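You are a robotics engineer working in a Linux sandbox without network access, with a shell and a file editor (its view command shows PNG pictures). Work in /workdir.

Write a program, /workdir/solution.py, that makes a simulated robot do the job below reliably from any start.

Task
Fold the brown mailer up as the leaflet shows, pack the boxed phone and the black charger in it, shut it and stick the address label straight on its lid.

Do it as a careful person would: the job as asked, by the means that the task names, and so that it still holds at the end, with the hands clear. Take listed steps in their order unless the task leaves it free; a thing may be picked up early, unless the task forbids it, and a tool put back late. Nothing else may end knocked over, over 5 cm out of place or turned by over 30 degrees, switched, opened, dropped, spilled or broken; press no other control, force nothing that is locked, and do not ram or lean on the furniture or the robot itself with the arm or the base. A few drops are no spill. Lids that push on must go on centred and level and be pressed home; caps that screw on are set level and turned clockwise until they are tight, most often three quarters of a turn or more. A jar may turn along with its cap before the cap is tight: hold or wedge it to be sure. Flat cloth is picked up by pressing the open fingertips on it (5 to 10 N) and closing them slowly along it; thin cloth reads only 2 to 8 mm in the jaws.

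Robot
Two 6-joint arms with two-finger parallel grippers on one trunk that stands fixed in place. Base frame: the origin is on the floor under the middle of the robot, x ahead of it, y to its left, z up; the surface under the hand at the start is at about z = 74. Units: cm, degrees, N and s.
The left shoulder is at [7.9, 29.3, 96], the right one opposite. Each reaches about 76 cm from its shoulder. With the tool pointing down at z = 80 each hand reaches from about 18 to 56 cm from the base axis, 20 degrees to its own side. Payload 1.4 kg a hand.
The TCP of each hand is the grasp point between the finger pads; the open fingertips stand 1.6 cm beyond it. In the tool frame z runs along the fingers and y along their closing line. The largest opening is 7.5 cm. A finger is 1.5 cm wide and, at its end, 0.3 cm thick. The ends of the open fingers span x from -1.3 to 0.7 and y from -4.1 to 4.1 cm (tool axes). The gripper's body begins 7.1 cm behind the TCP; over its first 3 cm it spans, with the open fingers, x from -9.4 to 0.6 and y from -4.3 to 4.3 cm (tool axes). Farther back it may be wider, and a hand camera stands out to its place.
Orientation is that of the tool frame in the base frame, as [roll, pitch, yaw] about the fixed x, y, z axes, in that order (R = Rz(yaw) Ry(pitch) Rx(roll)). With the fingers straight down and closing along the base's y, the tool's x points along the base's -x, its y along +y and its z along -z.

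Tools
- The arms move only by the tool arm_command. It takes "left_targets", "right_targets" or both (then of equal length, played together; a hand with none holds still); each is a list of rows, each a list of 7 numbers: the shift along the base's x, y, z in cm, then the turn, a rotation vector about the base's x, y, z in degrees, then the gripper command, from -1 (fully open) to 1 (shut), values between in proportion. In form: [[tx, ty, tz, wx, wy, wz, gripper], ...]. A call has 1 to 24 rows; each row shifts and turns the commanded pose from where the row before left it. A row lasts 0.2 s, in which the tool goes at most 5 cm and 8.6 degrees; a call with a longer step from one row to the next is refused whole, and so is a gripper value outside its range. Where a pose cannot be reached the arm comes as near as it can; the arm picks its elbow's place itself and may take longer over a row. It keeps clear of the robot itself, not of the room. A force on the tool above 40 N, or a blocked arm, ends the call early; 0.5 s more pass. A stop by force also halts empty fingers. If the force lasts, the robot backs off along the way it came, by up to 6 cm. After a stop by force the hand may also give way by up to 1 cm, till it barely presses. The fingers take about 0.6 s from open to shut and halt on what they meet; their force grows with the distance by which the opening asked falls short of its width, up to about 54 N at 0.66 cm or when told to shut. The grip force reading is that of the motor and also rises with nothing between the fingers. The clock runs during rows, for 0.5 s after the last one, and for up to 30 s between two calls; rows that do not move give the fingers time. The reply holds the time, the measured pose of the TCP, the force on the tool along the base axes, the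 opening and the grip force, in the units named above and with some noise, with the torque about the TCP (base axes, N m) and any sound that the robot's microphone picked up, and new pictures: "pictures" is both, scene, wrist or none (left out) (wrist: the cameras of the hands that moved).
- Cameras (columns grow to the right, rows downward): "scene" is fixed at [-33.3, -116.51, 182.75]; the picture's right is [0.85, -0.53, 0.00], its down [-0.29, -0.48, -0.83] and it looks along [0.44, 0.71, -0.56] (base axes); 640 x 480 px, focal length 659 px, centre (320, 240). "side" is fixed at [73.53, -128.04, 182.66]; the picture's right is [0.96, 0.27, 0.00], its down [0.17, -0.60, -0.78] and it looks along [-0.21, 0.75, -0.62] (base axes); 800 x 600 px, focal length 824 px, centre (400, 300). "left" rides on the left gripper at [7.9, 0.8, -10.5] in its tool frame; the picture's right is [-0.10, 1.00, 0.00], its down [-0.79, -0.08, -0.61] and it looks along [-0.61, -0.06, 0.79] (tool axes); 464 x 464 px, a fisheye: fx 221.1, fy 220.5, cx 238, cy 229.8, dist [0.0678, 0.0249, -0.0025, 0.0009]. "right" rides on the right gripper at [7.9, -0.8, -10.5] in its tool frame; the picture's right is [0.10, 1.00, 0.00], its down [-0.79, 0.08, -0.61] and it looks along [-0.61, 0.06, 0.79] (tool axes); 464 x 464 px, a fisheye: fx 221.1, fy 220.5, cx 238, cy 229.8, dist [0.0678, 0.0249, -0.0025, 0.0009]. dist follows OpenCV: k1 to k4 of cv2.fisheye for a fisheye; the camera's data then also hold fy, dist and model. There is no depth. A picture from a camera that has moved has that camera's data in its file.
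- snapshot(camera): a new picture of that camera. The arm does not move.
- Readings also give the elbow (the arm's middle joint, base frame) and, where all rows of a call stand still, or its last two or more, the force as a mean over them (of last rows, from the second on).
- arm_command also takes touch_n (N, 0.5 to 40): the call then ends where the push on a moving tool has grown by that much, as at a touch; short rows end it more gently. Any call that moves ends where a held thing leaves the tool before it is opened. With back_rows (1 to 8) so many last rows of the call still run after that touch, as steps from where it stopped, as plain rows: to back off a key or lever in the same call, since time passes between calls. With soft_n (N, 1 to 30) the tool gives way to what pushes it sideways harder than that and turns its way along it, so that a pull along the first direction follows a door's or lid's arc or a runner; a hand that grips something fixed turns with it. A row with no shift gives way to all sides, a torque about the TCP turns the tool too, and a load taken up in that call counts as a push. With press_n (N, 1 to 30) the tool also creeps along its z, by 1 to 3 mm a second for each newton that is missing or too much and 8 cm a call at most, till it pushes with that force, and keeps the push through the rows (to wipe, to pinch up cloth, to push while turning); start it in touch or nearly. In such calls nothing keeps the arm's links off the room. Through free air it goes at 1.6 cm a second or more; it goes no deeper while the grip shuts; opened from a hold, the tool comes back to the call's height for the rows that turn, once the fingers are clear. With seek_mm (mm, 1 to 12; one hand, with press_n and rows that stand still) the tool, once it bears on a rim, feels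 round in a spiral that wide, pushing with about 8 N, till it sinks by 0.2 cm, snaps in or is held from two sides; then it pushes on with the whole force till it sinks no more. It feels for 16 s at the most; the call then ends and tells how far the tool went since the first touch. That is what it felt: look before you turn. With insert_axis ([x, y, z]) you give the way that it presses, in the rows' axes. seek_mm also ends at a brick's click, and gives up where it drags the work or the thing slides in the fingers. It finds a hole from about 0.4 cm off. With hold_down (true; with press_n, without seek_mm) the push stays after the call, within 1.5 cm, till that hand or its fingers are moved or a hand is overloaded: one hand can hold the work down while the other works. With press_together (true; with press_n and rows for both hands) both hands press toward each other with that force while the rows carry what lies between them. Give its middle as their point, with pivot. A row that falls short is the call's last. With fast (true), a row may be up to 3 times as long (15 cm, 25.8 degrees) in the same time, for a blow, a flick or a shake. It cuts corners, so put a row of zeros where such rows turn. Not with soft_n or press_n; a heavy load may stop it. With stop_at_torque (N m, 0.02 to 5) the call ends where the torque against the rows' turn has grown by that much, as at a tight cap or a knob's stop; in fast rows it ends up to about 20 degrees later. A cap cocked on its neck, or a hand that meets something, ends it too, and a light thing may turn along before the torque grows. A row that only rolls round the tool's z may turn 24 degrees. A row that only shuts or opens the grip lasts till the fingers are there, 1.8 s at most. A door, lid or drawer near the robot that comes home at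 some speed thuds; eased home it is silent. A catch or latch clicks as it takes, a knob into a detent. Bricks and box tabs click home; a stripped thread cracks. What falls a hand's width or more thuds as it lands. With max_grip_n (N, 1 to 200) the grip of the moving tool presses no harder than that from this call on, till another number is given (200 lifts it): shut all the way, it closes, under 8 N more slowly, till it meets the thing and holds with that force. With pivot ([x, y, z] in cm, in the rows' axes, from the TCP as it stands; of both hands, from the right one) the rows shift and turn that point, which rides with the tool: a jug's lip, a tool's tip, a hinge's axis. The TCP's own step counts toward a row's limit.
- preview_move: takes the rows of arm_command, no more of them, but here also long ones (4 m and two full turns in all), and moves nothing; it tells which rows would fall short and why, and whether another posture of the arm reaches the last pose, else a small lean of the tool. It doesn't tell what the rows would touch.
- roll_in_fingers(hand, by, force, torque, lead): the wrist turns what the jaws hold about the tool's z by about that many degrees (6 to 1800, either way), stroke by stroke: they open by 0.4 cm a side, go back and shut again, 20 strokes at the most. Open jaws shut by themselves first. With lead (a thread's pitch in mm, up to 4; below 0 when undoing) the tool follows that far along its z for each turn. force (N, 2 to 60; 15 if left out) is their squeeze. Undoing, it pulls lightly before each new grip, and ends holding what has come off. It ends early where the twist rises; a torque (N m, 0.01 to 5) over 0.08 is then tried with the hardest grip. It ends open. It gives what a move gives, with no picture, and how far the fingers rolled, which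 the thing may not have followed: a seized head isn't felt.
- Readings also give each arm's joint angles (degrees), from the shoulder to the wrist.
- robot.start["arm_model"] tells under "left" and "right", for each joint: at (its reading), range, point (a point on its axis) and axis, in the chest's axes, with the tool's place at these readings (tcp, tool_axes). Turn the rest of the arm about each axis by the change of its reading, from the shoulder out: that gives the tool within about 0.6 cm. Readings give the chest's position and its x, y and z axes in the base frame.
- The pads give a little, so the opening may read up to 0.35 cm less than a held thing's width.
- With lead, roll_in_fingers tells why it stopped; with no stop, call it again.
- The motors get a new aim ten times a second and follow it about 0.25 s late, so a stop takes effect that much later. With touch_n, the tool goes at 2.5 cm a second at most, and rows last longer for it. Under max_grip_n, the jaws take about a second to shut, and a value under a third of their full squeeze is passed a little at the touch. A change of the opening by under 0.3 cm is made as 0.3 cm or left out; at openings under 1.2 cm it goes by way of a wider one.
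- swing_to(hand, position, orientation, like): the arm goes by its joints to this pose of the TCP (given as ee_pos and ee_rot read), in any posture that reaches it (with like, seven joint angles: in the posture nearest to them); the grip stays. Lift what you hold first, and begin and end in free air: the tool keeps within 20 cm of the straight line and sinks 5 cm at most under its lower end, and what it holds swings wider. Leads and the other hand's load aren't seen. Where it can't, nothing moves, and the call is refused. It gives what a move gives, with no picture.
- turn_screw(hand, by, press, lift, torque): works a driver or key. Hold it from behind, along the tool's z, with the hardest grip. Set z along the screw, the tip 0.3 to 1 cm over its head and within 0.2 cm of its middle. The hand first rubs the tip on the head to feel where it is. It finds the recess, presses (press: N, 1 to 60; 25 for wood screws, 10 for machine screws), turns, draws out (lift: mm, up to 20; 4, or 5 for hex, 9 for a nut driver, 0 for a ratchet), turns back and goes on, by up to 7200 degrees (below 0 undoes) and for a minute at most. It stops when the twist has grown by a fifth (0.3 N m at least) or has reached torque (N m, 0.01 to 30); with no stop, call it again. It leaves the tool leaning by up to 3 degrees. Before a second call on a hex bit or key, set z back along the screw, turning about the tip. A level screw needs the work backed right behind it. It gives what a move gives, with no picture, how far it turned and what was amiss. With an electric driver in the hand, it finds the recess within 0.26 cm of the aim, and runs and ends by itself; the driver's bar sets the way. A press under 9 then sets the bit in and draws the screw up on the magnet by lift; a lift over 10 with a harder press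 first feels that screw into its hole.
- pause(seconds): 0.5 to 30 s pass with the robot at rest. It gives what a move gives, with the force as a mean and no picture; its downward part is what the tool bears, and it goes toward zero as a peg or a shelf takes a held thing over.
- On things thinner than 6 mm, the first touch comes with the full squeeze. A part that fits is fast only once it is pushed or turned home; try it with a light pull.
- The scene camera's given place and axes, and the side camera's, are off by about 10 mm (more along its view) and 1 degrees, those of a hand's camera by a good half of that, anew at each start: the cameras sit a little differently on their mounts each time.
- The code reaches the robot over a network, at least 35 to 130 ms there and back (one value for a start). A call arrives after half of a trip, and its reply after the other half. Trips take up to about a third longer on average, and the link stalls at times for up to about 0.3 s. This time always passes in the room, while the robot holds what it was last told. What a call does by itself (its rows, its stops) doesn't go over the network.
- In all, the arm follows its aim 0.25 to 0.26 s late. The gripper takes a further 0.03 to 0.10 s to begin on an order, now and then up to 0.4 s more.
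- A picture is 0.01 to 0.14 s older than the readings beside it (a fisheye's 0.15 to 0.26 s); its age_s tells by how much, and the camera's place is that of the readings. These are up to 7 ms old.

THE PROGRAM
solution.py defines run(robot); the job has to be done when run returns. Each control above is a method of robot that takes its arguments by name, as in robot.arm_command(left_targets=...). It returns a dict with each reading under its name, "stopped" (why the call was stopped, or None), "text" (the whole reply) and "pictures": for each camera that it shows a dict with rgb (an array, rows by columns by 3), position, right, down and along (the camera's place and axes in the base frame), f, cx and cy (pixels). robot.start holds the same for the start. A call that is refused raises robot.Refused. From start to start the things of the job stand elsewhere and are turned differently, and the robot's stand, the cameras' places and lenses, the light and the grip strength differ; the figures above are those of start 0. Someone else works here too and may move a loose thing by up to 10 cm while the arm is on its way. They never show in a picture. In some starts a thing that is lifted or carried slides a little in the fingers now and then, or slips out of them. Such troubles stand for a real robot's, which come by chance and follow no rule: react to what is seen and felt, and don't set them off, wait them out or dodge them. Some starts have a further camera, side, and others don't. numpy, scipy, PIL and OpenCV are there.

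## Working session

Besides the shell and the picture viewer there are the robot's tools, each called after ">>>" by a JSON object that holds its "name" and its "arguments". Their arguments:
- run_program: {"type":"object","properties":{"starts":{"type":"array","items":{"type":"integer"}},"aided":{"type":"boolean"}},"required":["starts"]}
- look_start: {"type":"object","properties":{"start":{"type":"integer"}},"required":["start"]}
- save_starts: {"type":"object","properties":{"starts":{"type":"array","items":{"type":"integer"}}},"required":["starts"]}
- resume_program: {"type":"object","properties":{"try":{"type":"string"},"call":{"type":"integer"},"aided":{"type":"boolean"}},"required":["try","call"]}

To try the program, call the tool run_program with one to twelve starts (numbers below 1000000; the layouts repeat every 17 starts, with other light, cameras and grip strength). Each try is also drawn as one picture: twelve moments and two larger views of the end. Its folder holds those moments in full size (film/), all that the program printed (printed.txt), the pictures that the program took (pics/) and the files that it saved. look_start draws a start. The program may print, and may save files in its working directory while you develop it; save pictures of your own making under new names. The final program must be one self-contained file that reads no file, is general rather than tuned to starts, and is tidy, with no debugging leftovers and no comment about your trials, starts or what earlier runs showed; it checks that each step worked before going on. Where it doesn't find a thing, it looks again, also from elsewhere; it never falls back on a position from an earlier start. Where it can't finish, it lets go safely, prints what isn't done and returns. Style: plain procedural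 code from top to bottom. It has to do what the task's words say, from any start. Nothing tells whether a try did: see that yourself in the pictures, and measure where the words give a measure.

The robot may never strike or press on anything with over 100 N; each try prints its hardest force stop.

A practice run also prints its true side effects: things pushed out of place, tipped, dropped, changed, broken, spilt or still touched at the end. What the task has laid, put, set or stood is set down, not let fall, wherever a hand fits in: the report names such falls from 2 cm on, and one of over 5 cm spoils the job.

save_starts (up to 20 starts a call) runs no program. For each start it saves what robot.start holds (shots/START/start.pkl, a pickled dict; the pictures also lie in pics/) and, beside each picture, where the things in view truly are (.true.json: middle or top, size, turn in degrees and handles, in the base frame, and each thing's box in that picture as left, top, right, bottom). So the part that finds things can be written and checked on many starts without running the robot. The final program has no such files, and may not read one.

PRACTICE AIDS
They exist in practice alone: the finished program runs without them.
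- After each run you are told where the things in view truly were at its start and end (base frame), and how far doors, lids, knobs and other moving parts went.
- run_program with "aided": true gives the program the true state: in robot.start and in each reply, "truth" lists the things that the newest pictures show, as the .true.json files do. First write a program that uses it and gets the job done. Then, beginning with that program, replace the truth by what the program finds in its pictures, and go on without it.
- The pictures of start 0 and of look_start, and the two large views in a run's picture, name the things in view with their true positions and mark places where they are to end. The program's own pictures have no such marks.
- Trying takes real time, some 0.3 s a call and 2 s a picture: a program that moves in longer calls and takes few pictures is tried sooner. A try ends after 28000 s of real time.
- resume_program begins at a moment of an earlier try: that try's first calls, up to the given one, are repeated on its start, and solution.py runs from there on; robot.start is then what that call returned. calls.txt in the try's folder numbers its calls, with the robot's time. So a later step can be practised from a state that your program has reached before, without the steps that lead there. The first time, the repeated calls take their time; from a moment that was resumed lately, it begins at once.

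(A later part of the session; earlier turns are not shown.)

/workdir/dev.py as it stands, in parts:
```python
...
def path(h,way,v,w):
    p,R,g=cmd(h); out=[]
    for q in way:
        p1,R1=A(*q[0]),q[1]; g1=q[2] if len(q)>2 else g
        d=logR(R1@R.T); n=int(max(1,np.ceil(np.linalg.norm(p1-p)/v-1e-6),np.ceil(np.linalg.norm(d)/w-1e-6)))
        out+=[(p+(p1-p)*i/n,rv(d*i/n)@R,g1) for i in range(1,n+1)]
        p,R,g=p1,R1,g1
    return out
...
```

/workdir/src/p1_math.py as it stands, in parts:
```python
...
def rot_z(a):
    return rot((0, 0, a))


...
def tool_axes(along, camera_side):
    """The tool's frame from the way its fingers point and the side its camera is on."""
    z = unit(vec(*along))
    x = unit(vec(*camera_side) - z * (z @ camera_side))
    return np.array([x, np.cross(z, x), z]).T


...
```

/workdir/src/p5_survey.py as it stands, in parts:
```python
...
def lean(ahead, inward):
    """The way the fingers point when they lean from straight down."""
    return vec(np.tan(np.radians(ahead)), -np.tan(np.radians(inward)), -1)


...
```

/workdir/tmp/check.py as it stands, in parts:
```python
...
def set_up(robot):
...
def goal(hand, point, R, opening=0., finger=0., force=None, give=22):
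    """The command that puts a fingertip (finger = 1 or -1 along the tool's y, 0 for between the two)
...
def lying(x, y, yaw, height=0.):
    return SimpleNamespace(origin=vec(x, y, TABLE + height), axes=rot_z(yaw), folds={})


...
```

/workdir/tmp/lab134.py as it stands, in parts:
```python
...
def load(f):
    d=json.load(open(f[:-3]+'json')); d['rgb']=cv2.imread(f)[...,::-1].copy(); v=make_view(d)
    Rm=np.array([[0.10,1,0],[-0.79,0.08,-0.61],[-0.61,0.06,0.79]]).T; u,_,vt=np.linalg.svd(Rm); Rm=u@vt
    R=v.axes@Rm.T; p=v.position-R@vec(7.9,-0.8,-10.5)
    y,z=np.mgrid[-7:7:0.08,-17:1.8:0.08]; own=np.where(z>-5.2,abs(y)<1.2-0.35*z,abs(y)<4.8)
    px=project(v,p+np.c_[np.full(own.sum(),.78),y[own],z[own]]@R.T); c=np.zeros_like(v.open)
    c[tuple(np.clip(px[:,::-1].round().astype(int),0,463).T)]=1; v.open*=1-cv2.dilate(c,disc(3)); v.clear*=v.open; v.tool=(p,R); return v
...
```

```bash
cd /workdir; cat src/p6*.py; cat harness.py
```

```text
from p5_survey import *


# ---------------------------------------------------------------- looking at the mailer

LOOKOUT = ((-3, 17, 19), lean(8, 6))
POSE_SLACK = vec(1.5, 1.5, 0.1, 0.3, 0.3, 5)


def moved(mailer, shift=(0, 0), turn=0., **folds):
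    new = lying(*mailer.origin[:2] + shift, heading(mailer.axes) + turn)
    new.folds = {**mailer.folds, **folds}
    return new


def fold_score(views, mailer):
    score = 0
    for view in views:
        _, points, halves, _ = placed_edges(mailer.origin, mailer.axes, mailer.folds, view.position)
        _, offsets, strength, weight = edge_marks(view, points, halves, 4)
        score += weight @ (support(offsets, strength, 1.5) - CHANCE)
    return score


def locate(views, guesses, unsure):
    """The mailer's pose and folds in these views; the folds named in `unsure` are sought over a range."""
    def fit(guess, reach):
        bent = {name for name, angle in guess.folds.items() if abs(angle) > 3} - S.locked | set(unsure)
        bent |= {'back'} if 'base' in bent else set()
        return fit_mailer(views, guess, POSE_SLACK, VIEW_SLACK, dict.fromkeys(sorted(bent), 6), reach)

    def refold(best, cameras):
        for name, (low, high) in unsure.items():
            tries = [SimpleNamespace(**{**vars(best), 'folds': {**best.folds, name: angle}})
                     for angle in np.arange(low, high + 1, 4.)]
            best = max(tries + [best], key=lambda guess: fold_score(cameras, guess))
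        return fit(best, 8)

    found = []
    for span, turns in ((1.5, (0,)), (4.5, (-8, 0, 8)), (10.5, (-12, 0, 12))):
        offsets = np.arange(-span, span + 1, 3)
        for guess in guesses:
            starts = [guess] + [moved(guess, (x, y), turn) for x in offsets for y in offsets for turn in turns]
            found.append(refold(*max((fit(start, 16) for start in starts), key=lambda result: result[0].score))[0])
        best = max(found, key=lambda result: result.score)
        if best.match > 0.55:
            break
    return best


def look(outcomes=(), unsure=None):
    """Takes the free hands to their lookouts and finds the mailer anew. Each of the outcomes gives folds
    that may have changed. With its back wall creased, the blank rests on that or on its base."""
    guesses = [moved(S.mailer, **folds) for folds in (*outcomes, {})]
    for guess in list(guesses):
        base, back = guess.folds.get('base', 0), guess.folds.get('back', 0)
        if back > 60 and not S.locked and not holds('left'):
            base, back = 43, 0
        if 8 < base + back < 60:
            guesses += [moved(guess, base=tipped, back=base + back - tipped)
                        for tipped in np.linspace(0, base + back, 2 + int(base + back) // 20)
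                        if abs(tipped - guess.folds.get('base', 0)) > 4]
    hands = [hand for hand in HANDS if not holds(hand)]
    square = lying(np.clip(S.mailer.origin[0], 32, 41), S.mailer.origin[1], 0)
    rise(*hands)
    for shift in (0, (-3, 3, 3), (3, 2, 2)):
        poses = {hand: aim(hand, vec(*LOOKOUT[0]) + shift, LOOKOUT[1], frame=square) for hand in hands}
        travel({hand: [shifted(pose, 0, S.command[hand][2]), pose] for hand, pose in poses.items()})
        S.views = [photograph(hand) for hand in hands]
        found = locate(S.views, guesses, unsure or {})
        if found.match > 0.45:
            S.mailer = found
            return found.folds
    raise Trouble('the mailer was not found')


# ---------------------------------------------------------------- the phone and the charger

PACKING_TILTS = (10, 16, 22)


def spot(name, hand):
    """Looks for a loose thing from above its last place, and from all round that if need be."""
    for shift in ((0, 0), (0, 12), (0, -12), (10, 0), (-10, 6)):
        x, y = np.clip(S.things[name].origin[:2] * (1, SIDE[hand]) + shift - (4, 0), (30, 14), (52, 40))
        travel({hand: [aim(hand, (x, y, 20), lean(max(10, 1.15 * x - 30), 0), frame=ROOM)]})
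        thing = find(name, photograph(hand))
        if thing.score > SURE[name]:
            S.things[name] = thing
            return thing
    raise Trouble(f'the {name} was not found')


def grasp_pose(thing, grasp, opening, give=10):
    """The right hand's fingertips on the table on both sides of a thing."""
    turn, tilt, along = grasp
    axes = rot_z(heading(thing.axes) + turn)
    point = vec(*thing.origin[:2], TABLE + 0.25 + 0.7 * cos_sin(tilt)[1]) + axes[:, 0] * along
    return goal('right', point, axes @ tool_axes(lean(tilt, 0), FRONT), opening, give=give)


def find_grasp(name, tilts, alongs=(0,), gaps=(1,)):
    """(turn, tilt, shift along the thing) of the most upright grasp that the right arm can take.
    A gap to the stand below zero lets the hand lean away from that."""
    thing = S.things[name]
    turns = sorted((0, 180), key=lambda turn: abs(wrapped(heading(thing.axes) + turn - 20)))
    for gap, along, tilt, turn in product(gaps, alongs, tilts, turns):
        try:
            pose = grasp_pose(thing, (turn, tilt, along), OPEN, give=1)
            grasp_pose(thing, (turn, tilt - 4, along), OPEN, give=1)
        except Trouble:
            continue
        if stand_gap(pose) > gap:
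            return turn, tilt, along
    return None


def holding(name):
    return abs(read_opening('right') - SIZE[name][1]) < 0.7


def pick(name, *choices):
    """Grips the phone or the charger across its width and lifts it a little; returns the grasp."""
    thing = spot(name, 'right')
    for _ in range(4):
        grasp = find_grasp(name, *choices)
        if grasp is None:
            raise Trouble(f'the {name} lies out of reach')
        pose = grasp_pose(thing, grasp, OPEN)
        travel({'right': [shifted(pose, -pose[1][:, 2] * 4 + UP * 7)]})
        seen = find(name, photograph('right'))
        S.things[name] = seen if seen.score > SURE[name] else spot(name, 'right')
        change = np.linalg.norm(S.things[name].origin - thing.origin)
        twist = wrapped(heading(S.things[name].axes) - heading(thing.axes), 180)
        thing = S.things[name] = lying(*S.things[name].origin[:2], heading(thing.axes) + twist)
        if change < 1.5 and abs(twist) < 8 and seen.score > SURE[name]:
            break
    pose = grasp_pose(thing, grasp, OPEN)
    travel({'right': [above(pose, 4)]})
    go('right', pose, speed=1.5, rest=1)
    grip('right', 0, max_grip_n=200)
    S.carried = name, thing, grasp
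    go('right', shifted(pose, UP * 3, 0), speed=1.5)
    if not holding(name):
        raise Trouble(f'the {name} is not in the fingers')
    return grasp


def carry(*poses, height=4.):
    """Takes the right hand's load over poses on the bench, just high enough to clear what lies there."""
    go('right', above(S.command['right'], max(height - fingertip('right')[2], 0)), speed=1.5, rest=2)
    sag = S.command['right'][0][2] - read_pose('right')[0][2]
    go('right', *[above(pose, height + sag) for pose in poses], rest=1)


def put_down(name, place, grasp, height=4.):
    pose = grasp_pose(place, grasp, 0)
    carry(pose, height=height)
    go('right', above(pose, 3), rest=1)
    if not holding(name):
        raise Trouble(f'the {name} slipped from the fingers')
    go('right', pose, speed=1., rest=2)
    S.things[name], S.carried = place, None
    grip('right', OPEN)
    rise('right')


def area(thing, size, margin):
    local = (table_grid(0, 1.) - thing.origin) @ thing.axes
    return (abs(local[..., :2]) < size[:2] / 2 + margin).all(-1)


def best_cell(blocked, stencil, cost):
    """The (x, y) at which a stencil covers the least that is blocked, for the least cost."""
    covered = cv2.filter2D(blocked.astype(np.float32), -1, stencil.astype(np.float32))
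    grid = table_grid(0, 1.)
    return grid[np.unravel_index((covered + cost(grid[..., 0], grid[..., 1])).argmin(), covered.shape)][:2]


def set_aside(name):
    """Lays the phone or the charger where it is easy to take and clear of the work."""
    other, = {'phone', 'charger'} - {name}
    blocked = (S.zone | area(S.things[other], SIZE[other], 2.5) | ~(S.free | S.mat)) + 0.03 * S.mat
    stencil = (abs(np.stack(np.mgrid[-9:10, -9:10], -1)) <= SIZE[name][:2] / 2 + 1.5).all(-1)
    _, tilt, along = pick(name, (12, 6, 18, 0, 24, -6, 30, -12, 36, 42, 48), (0, -SIZE[name][0] / 5), (1, -0.5, -1.8))
    x, y = best_cell(blocked, stencil, lambda x, y: 0.01 * np.hypot(x - 44, y + 30) + np.max(
        [x - 48 - 0.4 * min(tilt, 12), 34 - x, abs(y + 32) - 14, 0 * x], 0) ** 2)
    put_down(name, lying(x, y, 0), (0, tilt, along))


# ---------------------------------------------------------------- making room

def blank_area(mailer, margin):
    inside = panel_at((table_grid(0, 1.) - mailer.origin) @ mailer.axes) >= 0
    return cv2.dilate(inside.astype(np.uint8), disc(margin)) > 0


def slide_way(start, end):
    """Poses that lead the blank to its place, keeping away from what stands left of and behind it."""
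    poses = np.array([[*start.origin[:2], heading(start.axes)], [*end.origin[:2], heading(end.axes)]])
    corner = vec(*poses[:, :2].min(0), poses[1, 2])
    return [lying(*pose) for pose in np.r_[np.linspace(poses[0], corner, 5), np.linspace(corner, poses[1], 3)[1:]]]


def beside_ear(hand):
    """The patch of the bench over which a hand works on its back ear."""
    return moved(S.mailer, (S.mailer.axes @ (8, 16 * SIDE[hand], 0))[:2])


def ear_trouble(hand):
    """How ill a back ear lies for its arm: too far, too near or by the feeder. The right one is preferred."""
    place = beside_ear(hand).origin[:2]
    reach, room = (np.linalg.norm(place - point[:2]) for point in (S.arm[hand].points[0], S.things['label'].origin))
    return max(reach - 48, 0) + max(32 - place[0], 0) + 3 * max(18 - room, 0) + SIDE[hand]


def plan_room():
    """Chooses where to fold, near the best reach of both arms: one place for the flat blank and one
    for the box once its lid is up."""
    S.free = cv2.morphologyEx(S.wood.astype(np.uint8), cv2.MORPH_OPEN, disc(2)) > 0
    for name in ('phone', 'charger'):
        S.free |= area(S.things[name], SIZE[name], 3.5) & ~S.mat
    S.free &= ~area(S.things['label'], SIZE['label'], 0.5)
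    cells = np.stack(np.mgrid[-32:33, -32:33], -1)
    u, v = cells[..., 0], cells[..., 1]
    S.side_place = lying(*best_cell(~S.free, (abs(u) < 8) & (abs(v - 1) < 26), lambda x, y: (
        0.3 * (x - 38) ** 2 + 0.02 * y ** 2 + 9 * np.maximum(np.maximum(abs(x - 39) - 3, abs(y + 4) - 7), 0))), 0)
    blank = cv2.dilate((panel_at(cells) >= 0).astype(np.uint8), disc(1)) * (u > -9) * (u < 28)
    S.place = lying(*best_cell(~S.free, blank | ((abs(u - 10) < 7) & (v > 0) & (v < 22)), lambda x, y: (
        0.05 * (x - 37) ** 2 + 0.05 * (y - S.side_place.origin[1]) ** 2
        + 9 * np.maximum(np.maximum(abs(x - 37.5) - 4.5, abs(y + 4) - 7), 0))), 0)
    S.first = min(HANDS, key=ear_trouble)
    S.zone = blank_area(S.place, 3) | area(S.side_place, vec(14, 54), 0) | area(beside_ear(S.first), vec(10, 8), 0)
    for pose in slide_way(S.mailer, S.place):
        S.zone |= blank_area(pose, 2)


def in_the_way(name):
    return (area(S.things[name], SIZE[name], 0.5) & S.zone).any() or not find_grasp(name, PACKING_TILTS)
# dev only: recorder + checkpoints around the program in src/
import sys,os,pickle,glob,traceback,importlib,time,json
sys.path[:0]=['/workdir/src','/workdir']
import numpy as np
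np.set_printoptions(precision=2,suppress=True,linewidth=220,legacy='1.25')
import p9_main as M, p4_calib, p2_arm
from p9_main import *
MODS=[m for k,m in sys.modules.items() if re.match(r'p\d\w?_',k)]
def patch(name,f):
    for m in MODS:
        if hasattr(m,name): setattr(m,name,f)
D=SimpleNamespace(n=0,truth={},step='',cam='side',film=False,views=0,split=None,also=None)
def log(*a):
    with open('log.txt','a') as f: print(*a,file=f)
def ab(n): return {'base':'tip','back':'bk','front':'fw','lid':'lid','flap':'flap'}.get(n) or ''.join(w[0] for w in n.replace('brown mailer ','').split())
def tstate(all=False):
    out={ab(k):round(t['now']) for k,t in D.truth.items() if 'now' in t and (all or abs(t['now'])>3)}
    m=D.truth.get('brown mailer'); s=f"M({m['centre'][0]},{m['centre'][1]},{m['yaw']+90:.0f},t{m['tilt']})" if m else ''
    if 'label' in D.step:
        l=D.truth.get('address label'); f=D.truth.get('label feeder',{}); a=m['yaw']+90
        rel=(vec(*l['centre'])-m['centre'])@rot_z(a)
        return s+f" lid={out.get('lid')} L{l['centre']} rel{rel[:2].round(1)} yaw{wrapped(l['yaw']+90-a):.0f} t{l['tilt']} z{l['foot_top_z']} fd{f.get('centre')}"
    return s+' '+' '.join(f'{k}={v}' for k,v in sorted(out.items()))
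def where():
    fr=[x for x in traceback.extract_stack() if '/src/p' in x.filename and x.name not in('move','play','carry_out','go','grip','travel','photograph','<listcomp>','<dictcomp>','<genexpr>')]
    return '>'.join(f'{x.name}:{x.lineno}' for x in fr[-2:])
BIG=('robot','views','reading','sightings','wood','mat','zone','free','arm','mount','places')
class Rec:
    def __init__(f,robot): f.r=robot; f.start=robot.start; f.Refused=robot.Refused; f.take(robot.start,0)
    def take(f,r,n=1):
        D.n+=n
        for t in r.get('truth') or []: D.truth[t['name']]=t
        return r
    def small(f):
        with open('small.pkl','ab') as g: pickle.dump((D.n,{k:v for k,v in vars(S).items() if k not in BIG},tstate()),g)
    def snapshot(f,camera):
        r=f.take(f.r.snapshot(camera=camera)); return r
    def pause(f,**k): return f.take(f.r.pause(**k))
    def preview_move(f,**k): D.n+=1; return f.r.preview_move(**k)
    def arm_command(f,**k):
        keys=[x for x in k if x.endswith('_targets')]; n=len(k[keys[0]])
        if D.film and D.split and where().endswith(tuple(D.split[1:])) and n>D.split[0]:
            for i in range(0,n,D.split[0]):
                r=f.arm_command(**{**k,**{x:k[x][i:i+D.split[0]] for x in keys}})
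                if r['stopped']: break
            return r
        f.small()
        with open('rows.pkl','ab') as g: pickle.dump((D.n+1,k),g)
        film=D.film and not where().startswith(D.skip); r=f.take(f.r.arm_command(**k)); S.reading=r; out=[]
        for h in HANDS:
            if h+'_targets' in k or film:
                t=fingertip(h) if hasattr(S,'mailer') else vec(0,0,0)
                out.append(f"{h[0].upper()}{t.round(1)} w{r[h+'_gripper_width']:.2f} g{r[h+'_grip_force']:.0f} F{np.round(r[h+'_contact_force']).astype(int)}".replace('  ',' '))
        short=[v for x,v in r.items() if 'out of reach' in x]; n=D.n
        if film: f.take(f.r.snapshot(camera=D.cam))
        if film and D.also: f.take(f.r.snapshot(camera=D.also))
        log(f'#{n}',where(),*out,r.get('heard') or '',('STOP '+r['stopped'][:90]) if r['stopped'] else '',('SHORT '+short[0]) if short else '',tstate() if film else '')
        return r
class Strict(Exception): pass
def checkpoint(index):
    D.marks[index]=(D.n,S.reading['time'],pickle.dumps(({k:v for k,v in vars(S).items() if k not in('robot','reading','views')},D.truth)))
    pickle.dump(D.marks,open('marks.pkl','wb'))
def run(robot,until=None,film=(),extra=None,resume=None,skip=('look','zzz'),keep=True,split=None,pre=None,at=None,lead=None,start=None):
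    D.split=split; rec=Rec(robot); first=0; D.marks={}; D.skip=tuple(skip)
    D.cam='side' if robot.start['time']>0 or 'side' in robot.start['pictures'] else 'scene'
    if robot.start['time']>0:
        t=robot.start['time']; cands=[]
        for p in sorted(glob.glob(f'/workdir/runs/{resume}*/marks.pkl')):
            marks=pickle.load(open(p,'rb')); cands+=[(abs(v[1]-t),k,marks) for k,v in marks.items()]
        e,first,marks=min(cands,key=lambda c:c[:2]); D.marks={k:v for k,v in marks.items() if k<first}
        if at:
            first=max(k for k,v in marks.items() if v[0]<=at); D.marks={k:v for k,v in marks.items() if k<=first}
        D.n=marks[first][0]; state,D.truth=pickle.loads(marks[first][2]); S.carried=None; S.locked=set(); vars(S).update(state); S.robot,S.reading=rec,robot.start
        if at:
            D.n=at; small={}; n=0; g=os.path.exists(os.path.dirname(p)+'/small.pkl') and open(os.path.dirname(p)+'/small.pkl','rb')
            while g:
                n,small,_=pickle.load(g)
                if n>=at: break
            vars(S).update(small); log('at',n); first=first+1 if start is None else start
        D.cam=getattr(S,'devcam','side'); log('resumed',first,round(e,2))
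    else: set_up(rec); S.devcam=D.cam
    if pre: pre()
    if getattr(D,'strict',True) and robot.start['time']>0: patch('back_off',lambda:(_ for _ in ()).throw(Strict('strict')))
    if robot.start['time']>0:
        def few(name,act,check):
            for _ in range(getattr(D,'tries',1)):
                if attempt(name,act) is False: attempt('back off',M.back_off)
                if attempt(name,check): return True
        M.carry_out=few
    real_photo=p4_calib.photograph
    def photo(hand):
        snap=rec.snapshot; got={}
        def spy(camera): r=snap(camera); got.update(r['pictures'][camera]); return r
        rec.snapshot=spy; v=real_photo(hand); rec.snapshot=snap; v.n=D.n
        if keep:
            with open('views.pkl','ab') as f: pickle.dump((D.n,D.step,where(),hand,got,{k:x for k,x in S.reading.items() if k not in('pictures','text','truth','arm_model')},dict(S.error),getattr(S,'mailer',None),dict(D.truth)),f)
        return v
    patch('photograph',photo)
    if hasattr(M,'look'):
        real_look=M.look
        def look(*a,**k):
            t0=time.process_time(); r=real_look(*a,**k); m=S.mailer
            log(f"   LOOK {m.origin[0]:.1f},{m.origin[1]:.1f},{heading(m.axes):.0f} z{m.origin[2]-74:.1f} m{getattr(m,'match',0):.2f} {time.process_time()-t0:.0f}s",' '.join(f'{ab(k)}={v:.0f}' for k,v in sorted(m.folds.items()) if abs(v)>3),'| T',tstate()); return r
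        patch('look',look)
    real_see=M.see_label
    def see(*a):
        l=real_see(*a); log('   LOOK label',*((round(l.match,2),(l.origin-S.lid.origin)@S.lid.axes,rotvec(S.lid.axes.T@l.axes).round(1)) if l else ['none']),'| T',tstate()); return l
    patch('see_label',see)
    real_find=M.find
    def find(name,view):
        t=real_find(name,view); T=D.truth.get({'phone':'boxed phone','charger':'black charger','label':'address label'}[name],{})
        if D.step!='find the things': log('   LOOK find',name,round(t.score,2),t.origin[:2].round(1),round(heading(t.axes)),'| T',T.get('centre'),T.get('yaw'),T.get('tilt'))
        return t
    patch('find',find)
    real_plan=M.plan_room
    def plan():
        real_plan()
        for name,t in S.things.items():
            T=D.truth.get({'phone':'boxed phone','charger':'black charger','label':'address label'}[name],{}); log('   NOTE',name,round(getattr(t,'score',-1),2),t.origin[:2].round(1),round(heading(t.axes)),'| T',T.get('centre'),T.get('yaw'))
        log('   NOTE mailer',S.mailer.origin[:2].round(1),round(heading(S.mailer.axes)),len(S.sightings),S.first,'place',S.place.origin[:2],S.side_place.origin[:2],'| T',tstate())
    patch('plan_room',plan)
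    M.print=lambda *a:(print(*a),log(*a))
    try:
        pickle.dump(D.marks,open('marks.pkl','wb'))
        if lead: D.film=bool(film); lead()
        for index,(name,act,check) in list(enumerate(M.STEPS))[first:]:
            S.reading=rec.take(robot.pause(seconds=.5))
            D.step=name; checkpoint(index)
            if until is not None and index>until: break
            D.film=index in film; log(f'== {index} {name} @{D.n}'); t0=time.process_time(); ok=M.carry_out(name,act,check); log(f'   done cpu {time.process_time()-t0:.0f}s',tstate())
            if not ok: raise Trouble('failed four times')
        if extra: D.film=False; extra()
    except (Trouble,Strict,robot.Refused) as e:
        print('TROUBLE',D.step,e); log('TROUBLE',e,'|'.join(f'{x.name}:{x.lineno}' for x in traceback.extract_tb(e.__traceback__)))
    print('end',D.step,tstate())
```

```bash
cd /workdir; cat src/p2*.py; cat src/p9*.py
```

```text
from p1_math import *


# ---------------------------------------------------------------- the arms

JOINTS = [0, 1, 3, 4, 5, 6]
STIFFNESS = vec(72, 70, 80, 12, 10.5, 10.5)  # N m per radian
TIP = 1.6
OPEN = 7.5
STAND = vec(15.1, 86)  # the front and the top of the robot's stand
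GRIPPER = np.array([(x, side * y, z, radius) for side in (1, -1) for x, y, z, radius in (
    (0.3, 4.1, -0.4, 1.7), (9.1, 0, -12.5, 1.9), (-7.6, 3.3, -7, 4.1), (-0.5, 5.1, -6, 2.5), (-3.4, 0, -13.4, 3.5),
    (-2.8, 0, -17.9, 4), (-8, 0, -11.8, 2.4))])  # the balls that the robot keeps off itself, in the tool's frame


def set_up(robot):
    start = robot.start
    S.robot, S.reading, S.heard, S.holder, S.carried, S.locked = robot, start, '', None, None, set()
    S.arm, S.error, S.command, S.things, S.astray = {}, {}, {}, {}, dict.fromkeys(HANDS, False)
    for hand in HANDS:
        model, chest = start['arm_model'][hand], vec(*start['chest position'])
        u, _, vt = np.linalg.svd(np.array(model['tool_axes']).T)
        S.arm[hand] = SimpleNamespace(
            zero=np.array(model['at'])[JOINTS], limits=(np.array(model['range'])[JOINTS] + (1, -1)).T,
            points=np.array(model['point'])[JOINTS] + chest, axes=unit(np.array(model['axis'])[JOINTS]),
            tcp=chest + model['tcp'], R=u @ vt)
        S.error[hand] = np.zeros(15)  # joint offsets, shift of the shoulder, shift and turn of the camera
        S.command[hand] = (*read_pose(hand), read_opening(hand))


def read_pose(hand):
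    roll, pitch, yaw = S.reading[hand + '_ee_rot']
    return vec(*S.reading[hand + '_ee_pos']), rot_z(yaw) @ rot_y(pitch) @ rot_x(roll)


def read_joints(hand):
    return np.array(S.reading[hand + '_joint angles'], float)[JOINTS]


def read_opening(hand):
    return float(np.clip(S.reading[hand + '_gripper_width'], 0, OPEN))


def forward(hand, q):
    """TCP, tool frame, joint places and joint axes at these joint angles."""
    arm = S.arm[hand]
    R, t, points, axes = np.eye(3), np.zeros(3), [], []
    for point, axis, angle in zip(arm.points, arm.axes, q - arm.zero):
        points.append(R @ point + t)
        axes.append(R @ axis)
        R = R @ rot(axis * angle)
        t = points[-1] - R @ point
    return R @ arm.tcp + t, R @ arm.R, np.array(points), np.array(axes)


def inverse(hand, point, R, lever):
    """The joint readings that truly put the end of a lever in the tool's frame on a point. Where the
    joints cannot give the frame R as well, the tool leans. Also returns the misses in cm and degrees."""
    arm, offset, point = S.arm[hand], S.error[hand][:6], point - S.error[hand][6:9]
    q = arm.zero.copy()
    for weight in [15] * 20 + [3] * 15 + [1.5] * 10:
        tcp, frame, points, axes = forward(hand, q + offset)
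        end, twist = tcp + frame @ lever, rotvec(R @ frame.T)
        miss = np.r_[point - end, weight * np.radians(twist)]
        if np.linalg.norm(miss) < 0.01:
            break
        J = np.r_[np.cross(axes, end - points).T, weight * axes.T]
        J[:, np.where(J.T @ miss > 0, q >= arm.limits[1], q <= arm.limits[0])] = 0
        step = np.degrees(np.linalg.solve(J.T @ J + 0.3 * np.eye(6), J.T @ miss))
        q = np.clip(q + step * 25 / max(25, abs(step).max()), *arm.limits)
    return q, np.linalg.norm(miss[:3]), np.linalg.norm(twist)


def corrected(hand, q, p, R, error):
    """Where the tool truly is when it is read at (p, R)."""
    read, true = forward(hand, q), forward(hand, q + error[:6])
    return p + true[0] - read[0] + error[6:9], true[1] @ read[1].T @ R


def true_pose(hand):
    return corrected(hand, read_joints(hand), *read_pose(hand), S.error[hand])


def wound_up(hand, q, point, force):
    """The joint angles to ask for so that the soft arm stands at q and pushes on a point with a force."""
    _, _, points, axes = forward(hand, q + S.error[hand][:6])
    torque = np.cross(axes, point - points) @ force / 100
    return np.clip(q + np.degrees(torque / STIFFNESS), *S.arm[hand].limits)


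def goal(hand, point, R, opening=0., finger=0., force=None, give=22):
    """The command that puts a fingertip (finger = 1 or -1 along the tool's y, 0 for between the two)
    on a point, pushing with `force`. The tool leans by up to `give` degrees if it must."""
    q, miss, leaning = inverse(hand, point, R, vec(0, finger * opening / 2, TIP))
    if miss > 0.5 or leaning > give:
        raise Trouble(f'the {hand} hand cannot reach {np.round(point)}')
    return *forward(hand, q if force is None else wound_up(hand, q, point, force))[:2], opening


def bearing_on(hand, point, force):
    """The hand's command, changed so that what it holds pushes on a point with that much more force."""
    q, (p, R, opening) = read_joints(hand), S.command[hand]
    now, then = forward(hand, q), forward(hand, wound_up(hand, q, point, force))
    return p + then[0] - now[0], then[1] @ now[1].T @ R, opening


def shifted(command, shift, opening=None):
    return command[0] + shift, command[1], command[2] if opening is None else opening


def turned(command, pivot, turn):
    return pivot + rot(turn) @ (command[0] - pivot), rot(turn) @ command[1], command[2]


def stand_gap(command):
    """How far the gripper keeps from the robot's own stand."""
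    centres = command[0] + GRIPPER[:, :3] @ command[1].T
    beyond = centres[:, ::2] - STAND
    return (np.linalg.norm(np.maximum(beyond, 0), axis=1) + np.minimum(beyond.max(1), 0) - GRIPPER[:, 3]).min()


def off_the_stand(command):
    for _ in range(20):
        if stand_gap(command) < 0.6:
            command = turned(command, command[0] + command[1][:, 2] * TIP, (0, 2, 0))
    return command


def toward(start, end, distance, angle):
    """The command that leaves `start` for `end` by at most so many cm and degrees."""
    shift, twist = end[0] - start[0], rotvec(end[1] @ start[1].T)
    shift = unit(shift) * min(distance, np.linalg.norm(shift))
    twist = unit(twist) * min(angle, np.linalg.norm(twist))
    return start[0] + shift, rot(twist) @ start[1], end[2]


def apart(a, b):
    return vec(np.linalg.norm(b[0] - a[0]), np.linalg.norm(rotvec(b[1] @ a[1].T)))


def rows_along(start, way, speed, turn):
    """Commands at most `speed` cm and `turn` degrees apart that lead through a list of commands."""
    rows = []
    for a, b in zip([start] + way, way):
        count = max(1, int(np.ceil(max(apart(a, b) / (speed, turn)))))
        rows += [off_the_stand(toward(a, b, *apart(a, b) * k / count)) for k in range(1, count + 1)]
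    return rows


def play(ways, options):
    """Sends one call's rows, keeps track of the commanded poses and returns how many rows ran."""
    sent, targets = {hand: [S.command[hand]] for hand in ways}, {}
    for hand, rows in sent.items():
        for wanted in ways[hand]:
            rows.append(toward(rows[-1], wanted, 4.95, 8.55))
        targets[hand + '_targets'] = [
            [*map(float, b[0] - a[0]), *map(float, rotvec(b[1] @ a[1].T)), float(1 - 2 * b[2] / OPEN)]
            for a, b in zip(rows, rows[1:])]
    S.reading = S.robot.arm_command(**targets, **options)
    S.heard += S.reading.get('heard') or ''
    stopped = S.reading['stopped']
    short = {key.split()[0]: text for key, text in S.reading.items() if 'out of reach' in key}
    ended = re.search(r'row (\d+)', stopped or ''.join(short.values()))
    for hand, rows in sent.items():
        ran = min(int(ended[1]), len(rows) - 1) if ended else len(rows) - 1
        lack = re.search(r'short by ([\d.]+) cm and ([\d.]+)', short.get(hand, ''))
        reached = toward(rows[ran], rows[ran - 1], *map(float, lack.groups())) if lack else rows[ran]
        S.command[hand] = *reached[:2], rows[ran][2]
        S.astray[hand] |= hand in short
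    for hand in HANDS if stopped else ():
        S.command[hand], S.astray[hand] = (*read_pose(hand), S.command[hand][2]), True
    if stopped and 'left the tool' not in stopped:
        raise Trouble(stopped)
    return ran


def move(ways, speed=3., turn=8., rest=0, **options):
    """Leads each hand through its list of commands; `rest` rows at the end stand still."""
    ways = {hand: rows_along(S.command[hand], way, speed, turn) for hand, way in ways.items()}
    count = max(map(len, ways.values())) + rest
    ways = {hand: way + way[-1:] * (count - len(way)) for hand, way in ways.items()}
    done = 0
    while done < count:
        done += play({hand: way[done:done + 24] for hand, way in ways.items()}, options)
    for hand, way in ways.items():
        if S.astray[hand] and not S.reading['stopped'] and apart(S.command[hand], way[-1])[0] > 3:
            raise Trouble(f'the {hand} hand did not get to its place')


def travel(ways, **options):
    """A quick move that ends in free air, where what the hand sags is made up for from then on."""
    move(ways, speed=4.8, turn=8.2, rest=2, **options)
    for hand in ways:
        command, reading = S.command[hand], (*read_pose(hand), S.command[hand][2])
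        lag = apart(command, reading)
        if lag[0] > 3 and not S.astray[hand]:
            raise Trouble(f'the {hand} hand is held up')
        S.command[hand] = toward(command, reading, *lag * (1 if S.astray[hand] else 0.3))
        S.astray[hand] = False


def go(hand, *way, **options):
    move({hand: list(way)}, **options)


def grip(hand, opening, **options):
    go(hand, shifted(S.command[hand], 0, opening), rest=3, **options)
from p8b_label import *


# ---------------------------------------------------------------- the job

def make_room():
    plan_room()
    for name in ('charger', 'phone'):
        if in_the_way(name):
            set_aside(name)


def room_made():
    rise(*HANDS)
    for name in ('charger', 'phone'):
        spot(name, 'right')
    look()
    return not (in_the_way('charger') or in_the_way('phone'))


def for_each(text, act, check, things=HANDS):
    return [(text.format(thing), partial(act, thing), partial(check, thing)) for thing in things]


STEPS = [
    ('find the things', survey, things_found),
    ('make room', make_room, room_made),
    ('fold a back ear', lambda: fold_back_ear(S.first), lambda: back_ear_stands(S.first)),
    ('slide the blank to its place', lambda: slide_blank(S.first), blank_in_place),
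    ('fold the other back ear', lambda: fold_back_ear(OTHER[S.first]), lambda: back_ear_stands(OTHER[S.first])),
    ('crease the back wall', crease_back_wall, back_wall_creased),
    ('lift the front wall', lift_front_wall, front_wall_lifted),
    ('fold the front wall', fold_front_wall, front_wall_stands),
    *for_each('fold the {} front ear', fold_front_ear, front_ear_stands),
    *for_each('roll the {} side in', fold_side, side_locked, ('right', 'left')),
    *for_each('pack the {}', pack, packed, ('phone', 'charger')),
    *for_each('fold the {} wing', fold_wing, wing_stands),
    ('fold the flap', fold_flap, flap_folded),
    ('tuck the flap in', tuck_flap, flap_tucked),
    ('shut the lid', shut_lid, lid_shut),
    ('turn the box', turn_box, box_turned),
    ('take the label', take_label, label_taken),
    ('lay the label on the lid', lay_label, label_on_lid),
    ('press the label on straight', press_label, label_straight),
]


def back_off():
    """Puts back what is being carried and frees the hands, but for one that holds the box."""
    if S.carried and holding(S.carried[0]):
        put_down(*S.carried, height=11)
    S.carried = None
    for hand in sorted(HANDS, key=read_opening, reverse=True):
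        if not holds(hand) and (read_opening(hand) > 0.08 or fingertip(hand)[2] < 18):
            attempt('let go', partial(let_go, hand))


def withdraw():
    rise(*HANDS)
    park(*HANDS)


def attempt(name, action):
    """What an action returns, or False if it runs into trouble."""
    try:
        return action()
    except (Trouble, S.robot.Refused) as trouble:
        print(f'Trouble trying to {name}: {trouble}')
        return False


def carry_out(name, act, check):
    for _ in range(4):
        if attempt(name, act) is False:
            attempt('back off', back_off)
        if attempt(name, check):
            return True
    return False


def run(robot):
    set_up(robot)
    for index, step in enumerate(STEPS):
        if not carry_out(*step):
            print('Not done:', '; '.join(name for name, _, _ in STEPS[index:]))
            S.holder = None
            attempt('back off', back_off)
            break
    else:
        print('The mailer is packed, shut and labelled.')
    attempt('take the hands away', withdraw)
```

```bash
cd /workdir; cat src/p1*.py | sed -n 1,200p; cat src/p5*.py
```

```text
"""Folds the mailer, packs the phone and the charger in it, shuts it and labels its lid.

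The hand cameras calibrate the arms on the flat blank and then follow its pose and folds. The job is
the list STEPS at the end: each step is checked in new pictures, and done again if it did not work.
Units are cm, degrees and N.
"""
import re
from functools import partial
from itertools import product
from types import SimpleNamespace

import cv2
import numpy as np

HANDS = ('left', 'right')
SIDE = {'left': 1, 'right': -1}
OTHER = {'left': 'right', 'right': 'left'}
TABLE = 74.0
UP = np.array([0., 0., 1.])

S = SimpleNamespace()  # the robot, its last readings and what is known of the things


# ---------------------------------------------------------------- rotations

def vec(*values):
    return np.array(values, float)


def unit(v):
    return v / (np.linalg.norm(v, axis=-1, keepdims=True) + 1e-12)


def cos_sin(degrees):
    return np.cos(np.radians(degrees)), np.sin(np.radians(degrees))


def rot(w):
    """The matrix of a rotation vector in degrees."""
    return cv2.Rodrigues(np.radians(np.asarray(w, float)))[0]


def rotvec(R):
    return np.degrees(cv2.Rodrigues(np.ascontiguousarray(R))[0].ravel())


def rot_x(a):
    return rot((a, 0, 0))


def rot_y(a):
    return rot((0, a, 0))


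def rot_z(a):
    return rot((0, 0, a))


def heading(R):
    return float(np.degrees(np.arctan2(R[1, 0], R[0, 0])))


def slope(direction):
    """By how many degrees a direction points below the level."""
    return float(np.degrees(np.arcsin(-direction[2])))


def wrapped(angle, period=360):
    return (angle + period / 2) % period - period / 2


def tool_axes(along, camera_side):
    """The tool's frame from the way its fingers point and the side its camera is on."""
    z = unit(vec(*along))
    x = unit(vec(*camera_side) - z * (z @ camera_side))
    return np.array([x, np.cross(z, x), z]).T


class Trouble(Exception):
    """A step did not go as planned."""
from p4_calib import *


# ---------------------------------------------------------------- poses
# Poses are written for the left hand in the mailer's frame and mirrored for the right hand.

FRONT, BACK, OUT, IN = (-1, 0, 0), (1, 0, 0), (0, 1, 0), (0, -1, 0)
ROOM = lying(0, 0, 0)


def lean(ahead, inward):
    """The way the fingers point when they lean from straight down."""
    return vec(np.tan(np.radians(ahead)), -np.tan(np.radians(inward)), -1)


def mirrored(hand, frame=None):
    frame = frame or S.mailer
    return vec(*frame.origin[:2], TABLE), rot_z(heading(frame.axes)) * (1, SIDE[hand], 1)


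def aim(hand, point, along, camera=FRONT, opening=0., finger=None, force=None, frame=None):
    """The command that puts a fingertip, the one toward `finger` if given, on a point."""
    origin, axes = mirrored(hand, frame)
    R = tool_axes(axes @ along, axes @ camera)
    sign = 0 if finger is None else np.sign(R[:, 1] @ axes @ finger)
    return goal(hand, origin + axes @ point, R, opening, sign, None if force is None else axes @ force)


def fingertip(hand, finger=None):
    origin, axes = mirrored(hand)
    p, R = true_pose(hand)
    sign = 0 if finger is None else np.sign(R[:, 1] @ axes @ finger)
    return (p + R @ vec(0, sign * read_opening(hand) / 2, TIP) - origin) @ axes


def above(command, height):
    return shifted(command, UP * height)


def rise(*hands, height=14.):
    """Eases off whatever the hands push on and takes the fingertips straight up to a height."""
    here = {hand: (*read_pose(hand), S.command[hand][2]) for hand in hands}
    move({hand: [pose, above(pose, max(height - fingertip(hand)[2], 0))] for hand, pose in here.items()})


def holds(hand):
    return S.holder == hand and read_opening(hand) > 0.08


def let_go(hand):
    """Eases off, opens the jaws if there is card in them and draws them back."""
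    go(hand, (*read_pose(hand), S.command[hand][2]), speed=1.5)
    if 0.08 < read_opening(hand) < 4:
        grip(hand, 4)
    go(hand, shifted(S.command[hand], UP * 2 - S.command[hand][1][:, 2] * 7))
    S.holder = None if S.holder == hand else S.holder


def press(hand, point, along, newtons):
    """Comes down with shut jaws on a point and stays pressing."""
    way = [aim(hand, point, along, force=-UP * push) for push in (0, min(4, newtons), newtons)]
    travel({hand: [above(way[0], 12), above(way[0], 3)]})
    go(hand, *way, speed=0.8, rest=1)


# ---------------------------------------------------------------- the survey

OUTLOOKS = (((34, 17, 23), lean(8, 6)), ((42, 31, 24), lean(22, 0)), ((36, 31, 20), lean(12, 0)))
POSTURES = (((44, 12, 14), lean(15, 10), FRONT), ((46, 10, 12), lean(35, 0), FRONT),
            ((30, 10, 12), lean(-10, 15), FRONT), ((35, 14, 12), lean(0, 0), (-0.5, -0.8, 0)),
            ((33, 15, 14), lean(0, 20), (-0.6, 0.8, 0)), ((38, 6, 11), lean(20, 28), OUT),
            ((36, 14, 13), lean(10, 50), OUT), ((28, 6, 10), lean(15, 28), OUT))


def park(*hands):
    travel({hand: [aim(hand, *OUTLOOKS[-1], frame=ROOM)] for hand in hands})


def survey():
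    """Calibrates both arms and maps the bench."""
    S.mailer, S.sightings, S.places, S.things = lying(36, 0, 0), [], [], {}
    pictures = {hand: [] for hand in HANDS}
    for opening in (OPEN, 0):
        travel({hand: [aim(hand, *OUTLOOKS[0], opening=opening, frame=ROOM)] * 3 for hand in HANDS})
        for hand in HANDS:
            pictures[hand].append(photograph(hand))
    S.mount = {hand: fit_mount(pictures[hand]) for hand in HANDS}
    views = []
    for hand in HANDS:
        S.error[hand][9:] = S.mount[hand][0]
    for outlook in OUTLOOKS:
        travel({hand: [aim(hand, *outlook, frame=ROOM)] for hand in HANDS})
        for hand in HANDS:
            views.append(photograph(hand))
            sight_blank(views[-1])
    for hand in HANDS:
        for posture in POSTURES:
            travel({hand: [aim(hand, *posture, frame=ROOM)]})
            views.append(photograph(hand))
            sight_blank(views[-1])
        park(hand)
    if min(sum(sighting.hand == hand for sighting in S.sightings) for hand in HANDS) < 3:
        raise Trouble('the flat mailer was not found')
    for view in views:
        view.position, view.axes = camera_pose(view, S.error[view.hand])
    wide = views[:2 * len(OUTLOOKS)]
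    S.wood = np.max([from_above(view, abs(view.tones[..., 1]) < 0.25, 0, 1.) for view in wide], 0) > 0.5
    S.mat = np.max([from_above(view, view.tones[..., 2] < -0.45, 0, 1.) for view in wide], 0) > 0.5
    for name, batch in product(SIZE, (wide, views[len(wide):])):
        if name not in S.things:
            best = max((find(name, view) for view in batch), key=lambda thing: thing.score)
            if best.score > SURE[name]:
                S.things[name] = best


def things_found():
    return len(S.things) == len(SIZE)
```

```bash
cd /workdir; cat runs/140_start198/printed.txt; tail -42 runs/140_start198/calls.txt | cut -c1-200; grep -n "SIZE =" -A2 src/*.py; grep -n "def find" -A40 src/p3b*.py | head -90
```

```text
Trouble trying to make room: the phone is not in the fingers
Trouble trying to make room: the phone lies out of reach
Trouble trying to make room: the phone lies out of reach
Trouble trying to make room: the phone lies out of reach
Not done: make room; fold a back ear; slide the blank to its place; fold the other back ear; crease the back wall; lift the front wall; fold the front wall; fold the left front ear; fold the right front ear; roll the right side in; roll the left side in; pack the phone; pack the charger; fold the left wing; fold the right wing; fold the flap; tuck the flap in; shut the lid; turn the box; take the label; lay the label on the lid; press the label on straight
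62 91.3 s snapshot
63 93.2 s arm_command
64 93.4 s snapshot
65 94.8 s arm_command
66 96.8 s arm_command
67 97.0 s snapshot
68 97.1 s snapshot
69 99.4 s arm_command
70 99.5 s snapshot
71 102.6 s arm_command
72 103.8 s arm_command
73 104.0 s snapshot
74 105.6 s arm_command
75 105.8 s snapshot
76 107.2 s arm_command
77 109.3 s arm_command
78 109.4 s snapshot
79 109.6 s snapshot
80 111.8 s arm_command
81 112.0 s snapshot
82 114.7 s arm_command
83 115.9 s arm_command
84 116.1 s snapshot
85 117.8 s arm_command
86 118.0 s snapshot
87 119.4 s arm_command
88 121.5 s arm_command
89 121.6 s snapshot
90 121.7 s snapshot
91 124.0 s arm_command
92 124.1 s snapshot
93 127.0 s arm_command
94 128.2 s arm_command
95 128.3 s snapshot
96 130.0 s arm_command
97 130.2 s snapshot
98 131.6 s arm_command
99 133.6 s arm_command
100 133.7 s snapshot
101 133.9 s snapshot
102 135.4 s arm_command
103 137.4 s arm_command
src/p3b_find.py:6:SIZE = {'phone': vec(13.2, 5.8, 1.7), 'charger': vec(4.75, 3.8, 2.1), 'label': vec(9.2, 9.6, 0)}
src/p3b_find.py-7-SURE = {'phone': 0.58, 'charger': 0.48, 'label': 0.45}  # the least score of a true sight
src/p3b_find.py-8-FEEDER_TOP = 7.5
76:def find(name, view):
77-    """The phone, the charger or the label on its feeder, with a score that is near 1 for a good sight.
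78-    The label's x axis points away from the robot, to the end that sticks on the feeder."""
79-    size, (foreign, white, black) = SIZE[name], patches(view)
80-
81-    def stencils(cells):
82-        outside = (abs(cells) - size[:2] / 2).max(-1) - size[2] / 2
83-        inside, around = outside < -size[2] / 2, (outside > 0.7) & (outside < 2.7)
84-        return inside / inside.sum(), around / around.sum()
85-
86-    unshaded = ramp(view.tones[..., 1], -0.15, -0.3)
87-    images, outlines, turns = {
88-        'phone': ((white, -foreign), (foreign,), (0,)),
89-        'charger': ((black, -unshaded * (0.45 + black)), (foreign, foreign * unshaded), range(0, 180, 30)),
90-        'label': ((white, np.minimum(black, 0.7) - 2 * white - 0.3), (white,), (0,))}[name]
91-    foot = FEEDER_TOP if name == 'label' else 0
92-    places, found = likely_places(view, images, stencils, foot + size[2] * 0.7, 0.5, range(-90, 90, 6), 3), []
93-    while places and len(found) < 3:
94-        score, x, y, yaw = places[0]
95-        places = [place for place in places if np.hypot(place[1] - x, place[2] - y) > 5]
96-        guesses = [lying(x, y, wrapped(yaw + turn, 90 if name == 'label' else 180), foot) for turn in turns]
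97-        thing = max((fit_outline(view, patch, box_corners(size), guess, LEVEL * vec(2, 2, 1, 1, 1, 15))
98-                     for patch, guess in product(outlines, guesses)), key=lambda fit: fit.match)
99-        thing.score = min(score / 0.7, 1) * thing.match * min(thing.seen / 0.45, 1)
100-        found.append(thing)
101-    return max(found, key=lambda thing: thing.score)
```

```bash
cd /workdir; cat > tmp/reach.py <<'E'
import sys,pickle; sys.path[:0]=['/workdir/src','/workdir']
from p9_main import *
class R: start=pickle.load(open('shots/0/start.pkl','rb'))
set_up(R); S.mailer=lying(36,0,0)
sh=S.arm['right'].points[0]; print(sh, S.arm['right'].points.round(1), S.arm['right'].limits.round())
for h in (10,-15):
  for tilt in (30,40,50,60,66,72,78):
    best=0
    for d in np.arange(50,85,.5):
        axes=rot_z(h); p=vec(*sh[:2],TABLE+1.7)+axes[:,0]*d
        try: c=goal('right',p,axes@tool_axes(lean(tilt,0),FRONT),0,give=2); best=d; cc=c
        except Trouble: pass
    low=((cc[0]+GRIPPER[:,:3]@cc[1].T)[:,2]-GRIPPER[:,3]-TABLE)
    print(h,tilt,best,(sh+rot_z(h)[:,0]*best).round(1)[:2],'low',low[:7].round(1))
E
python tmp/reach.py; grep -h "NOTE phone" runs/13[0-9]_start*/log.txt runs/141*/log.txt | awk '{print $4,$5,$6}' | sort | uniq | awk '{print}' | sort -k1,1 | tail -40 | tr '\n' ';'
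```

```text
[  5.98 -29.98  91.93] [[  6.  -30.   91.9]
 [  7.7 -29.   96. ]
 [ 13.3 -25.7 121.6]
 [ 35.  -13.1 119.6]
 [ 38.4 -11.1 112.2]
 [ 35.  -13.  108.7]] [[-147.  -87.    3.  -87.    3. -117.]
 [ 172.  117.  174.   87.  177.  117.]]
10 30 63.0 [ 68. -19.] low [ 1.6  7.1  8.9  6.  12.8 15.8 14.9]
10 40 67.0 [ 72.  -18.3] low [ 1.3  4.5  9.1  5.3 11.8 14.3 14.7]
10 50 71.0 [ 75.9 -17.7] low [ 1.   1.4  8.9  4.3 10.2 12.  13.9]
10 60 74.0 [ 78.9 -17.1] low [ 0.7 -1.6  8.3  3.2  8.2  9.3 12.7]
10 66 75.0 [ 79.8 -17. ] low [ 0.5 -2.9  8.   2.7  7.3  8.1 12. ]
10 72 76.0 [ 80.8 -16.8] low [ 0.3 -4.5  7.5  2.   6.   6.4 11. ]
10 78 76.5 [ 81.3 -16.7] low [ 0.1 -6.2  6.8  1.3  4.6  4.5  9.9]
-15 30 63.0 [ 66.8 -46.3] low [ 1.6  7.1  8.9  6.  12.8 15.8 14.9]
-15 40 67.0 [ 70.7 -47.3] low [ 1.3  4.5  9.1  5.3 11.8 14.3 14.7]
-15 50 71.0 [ 74.6 -48.4] low [ 1.   1.4  8.9  4.3 10.2 12.  13.9]
-15 60 74.0 [ 77.5 -49.1] low [ 0.7 -1.6  8.3  3.2  8.2  9.3 12.7]
-15 66 75.0 [ 78.4 -49.4] low [ 0.5 -2.9  8.   2.7  7.3  8.1 12. ]
-15 72 76.0 [ 79.4 -49.7] low [ 0.3 -4.5  7.5  2.   6.   6.4 11. ]
-15 78 76.5 [ 79.9 -49.8] low [ 0.1 -6.2  6.8  1.3  4.6  4.5  9.9]
[ 33.4 -24.3];[ 34.8 -42.4];[ 35. -42.4];[ 36.3 -21.1];[ 36.5 -21.1];[ 39.5 -33.;[ 41.7 -32.;[ 43.8 -32.;[ 48.1 -35.7];[ 49.1 -32.5];[ 50.1 -33.5];[ 52.7 -26.;[ 52.8 -25.9];[ 53.1 -21.9];[ 53.4 -21.8];[ 53.5 -16.9];[ 57.9 -30.4];[ 58. -30.3];[ 66.8 -16.2];[ 70.1 -24.1];[ 70.4 -24.1];[58.9 -9.2] 46;[59.1 -9.2] 46;
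```

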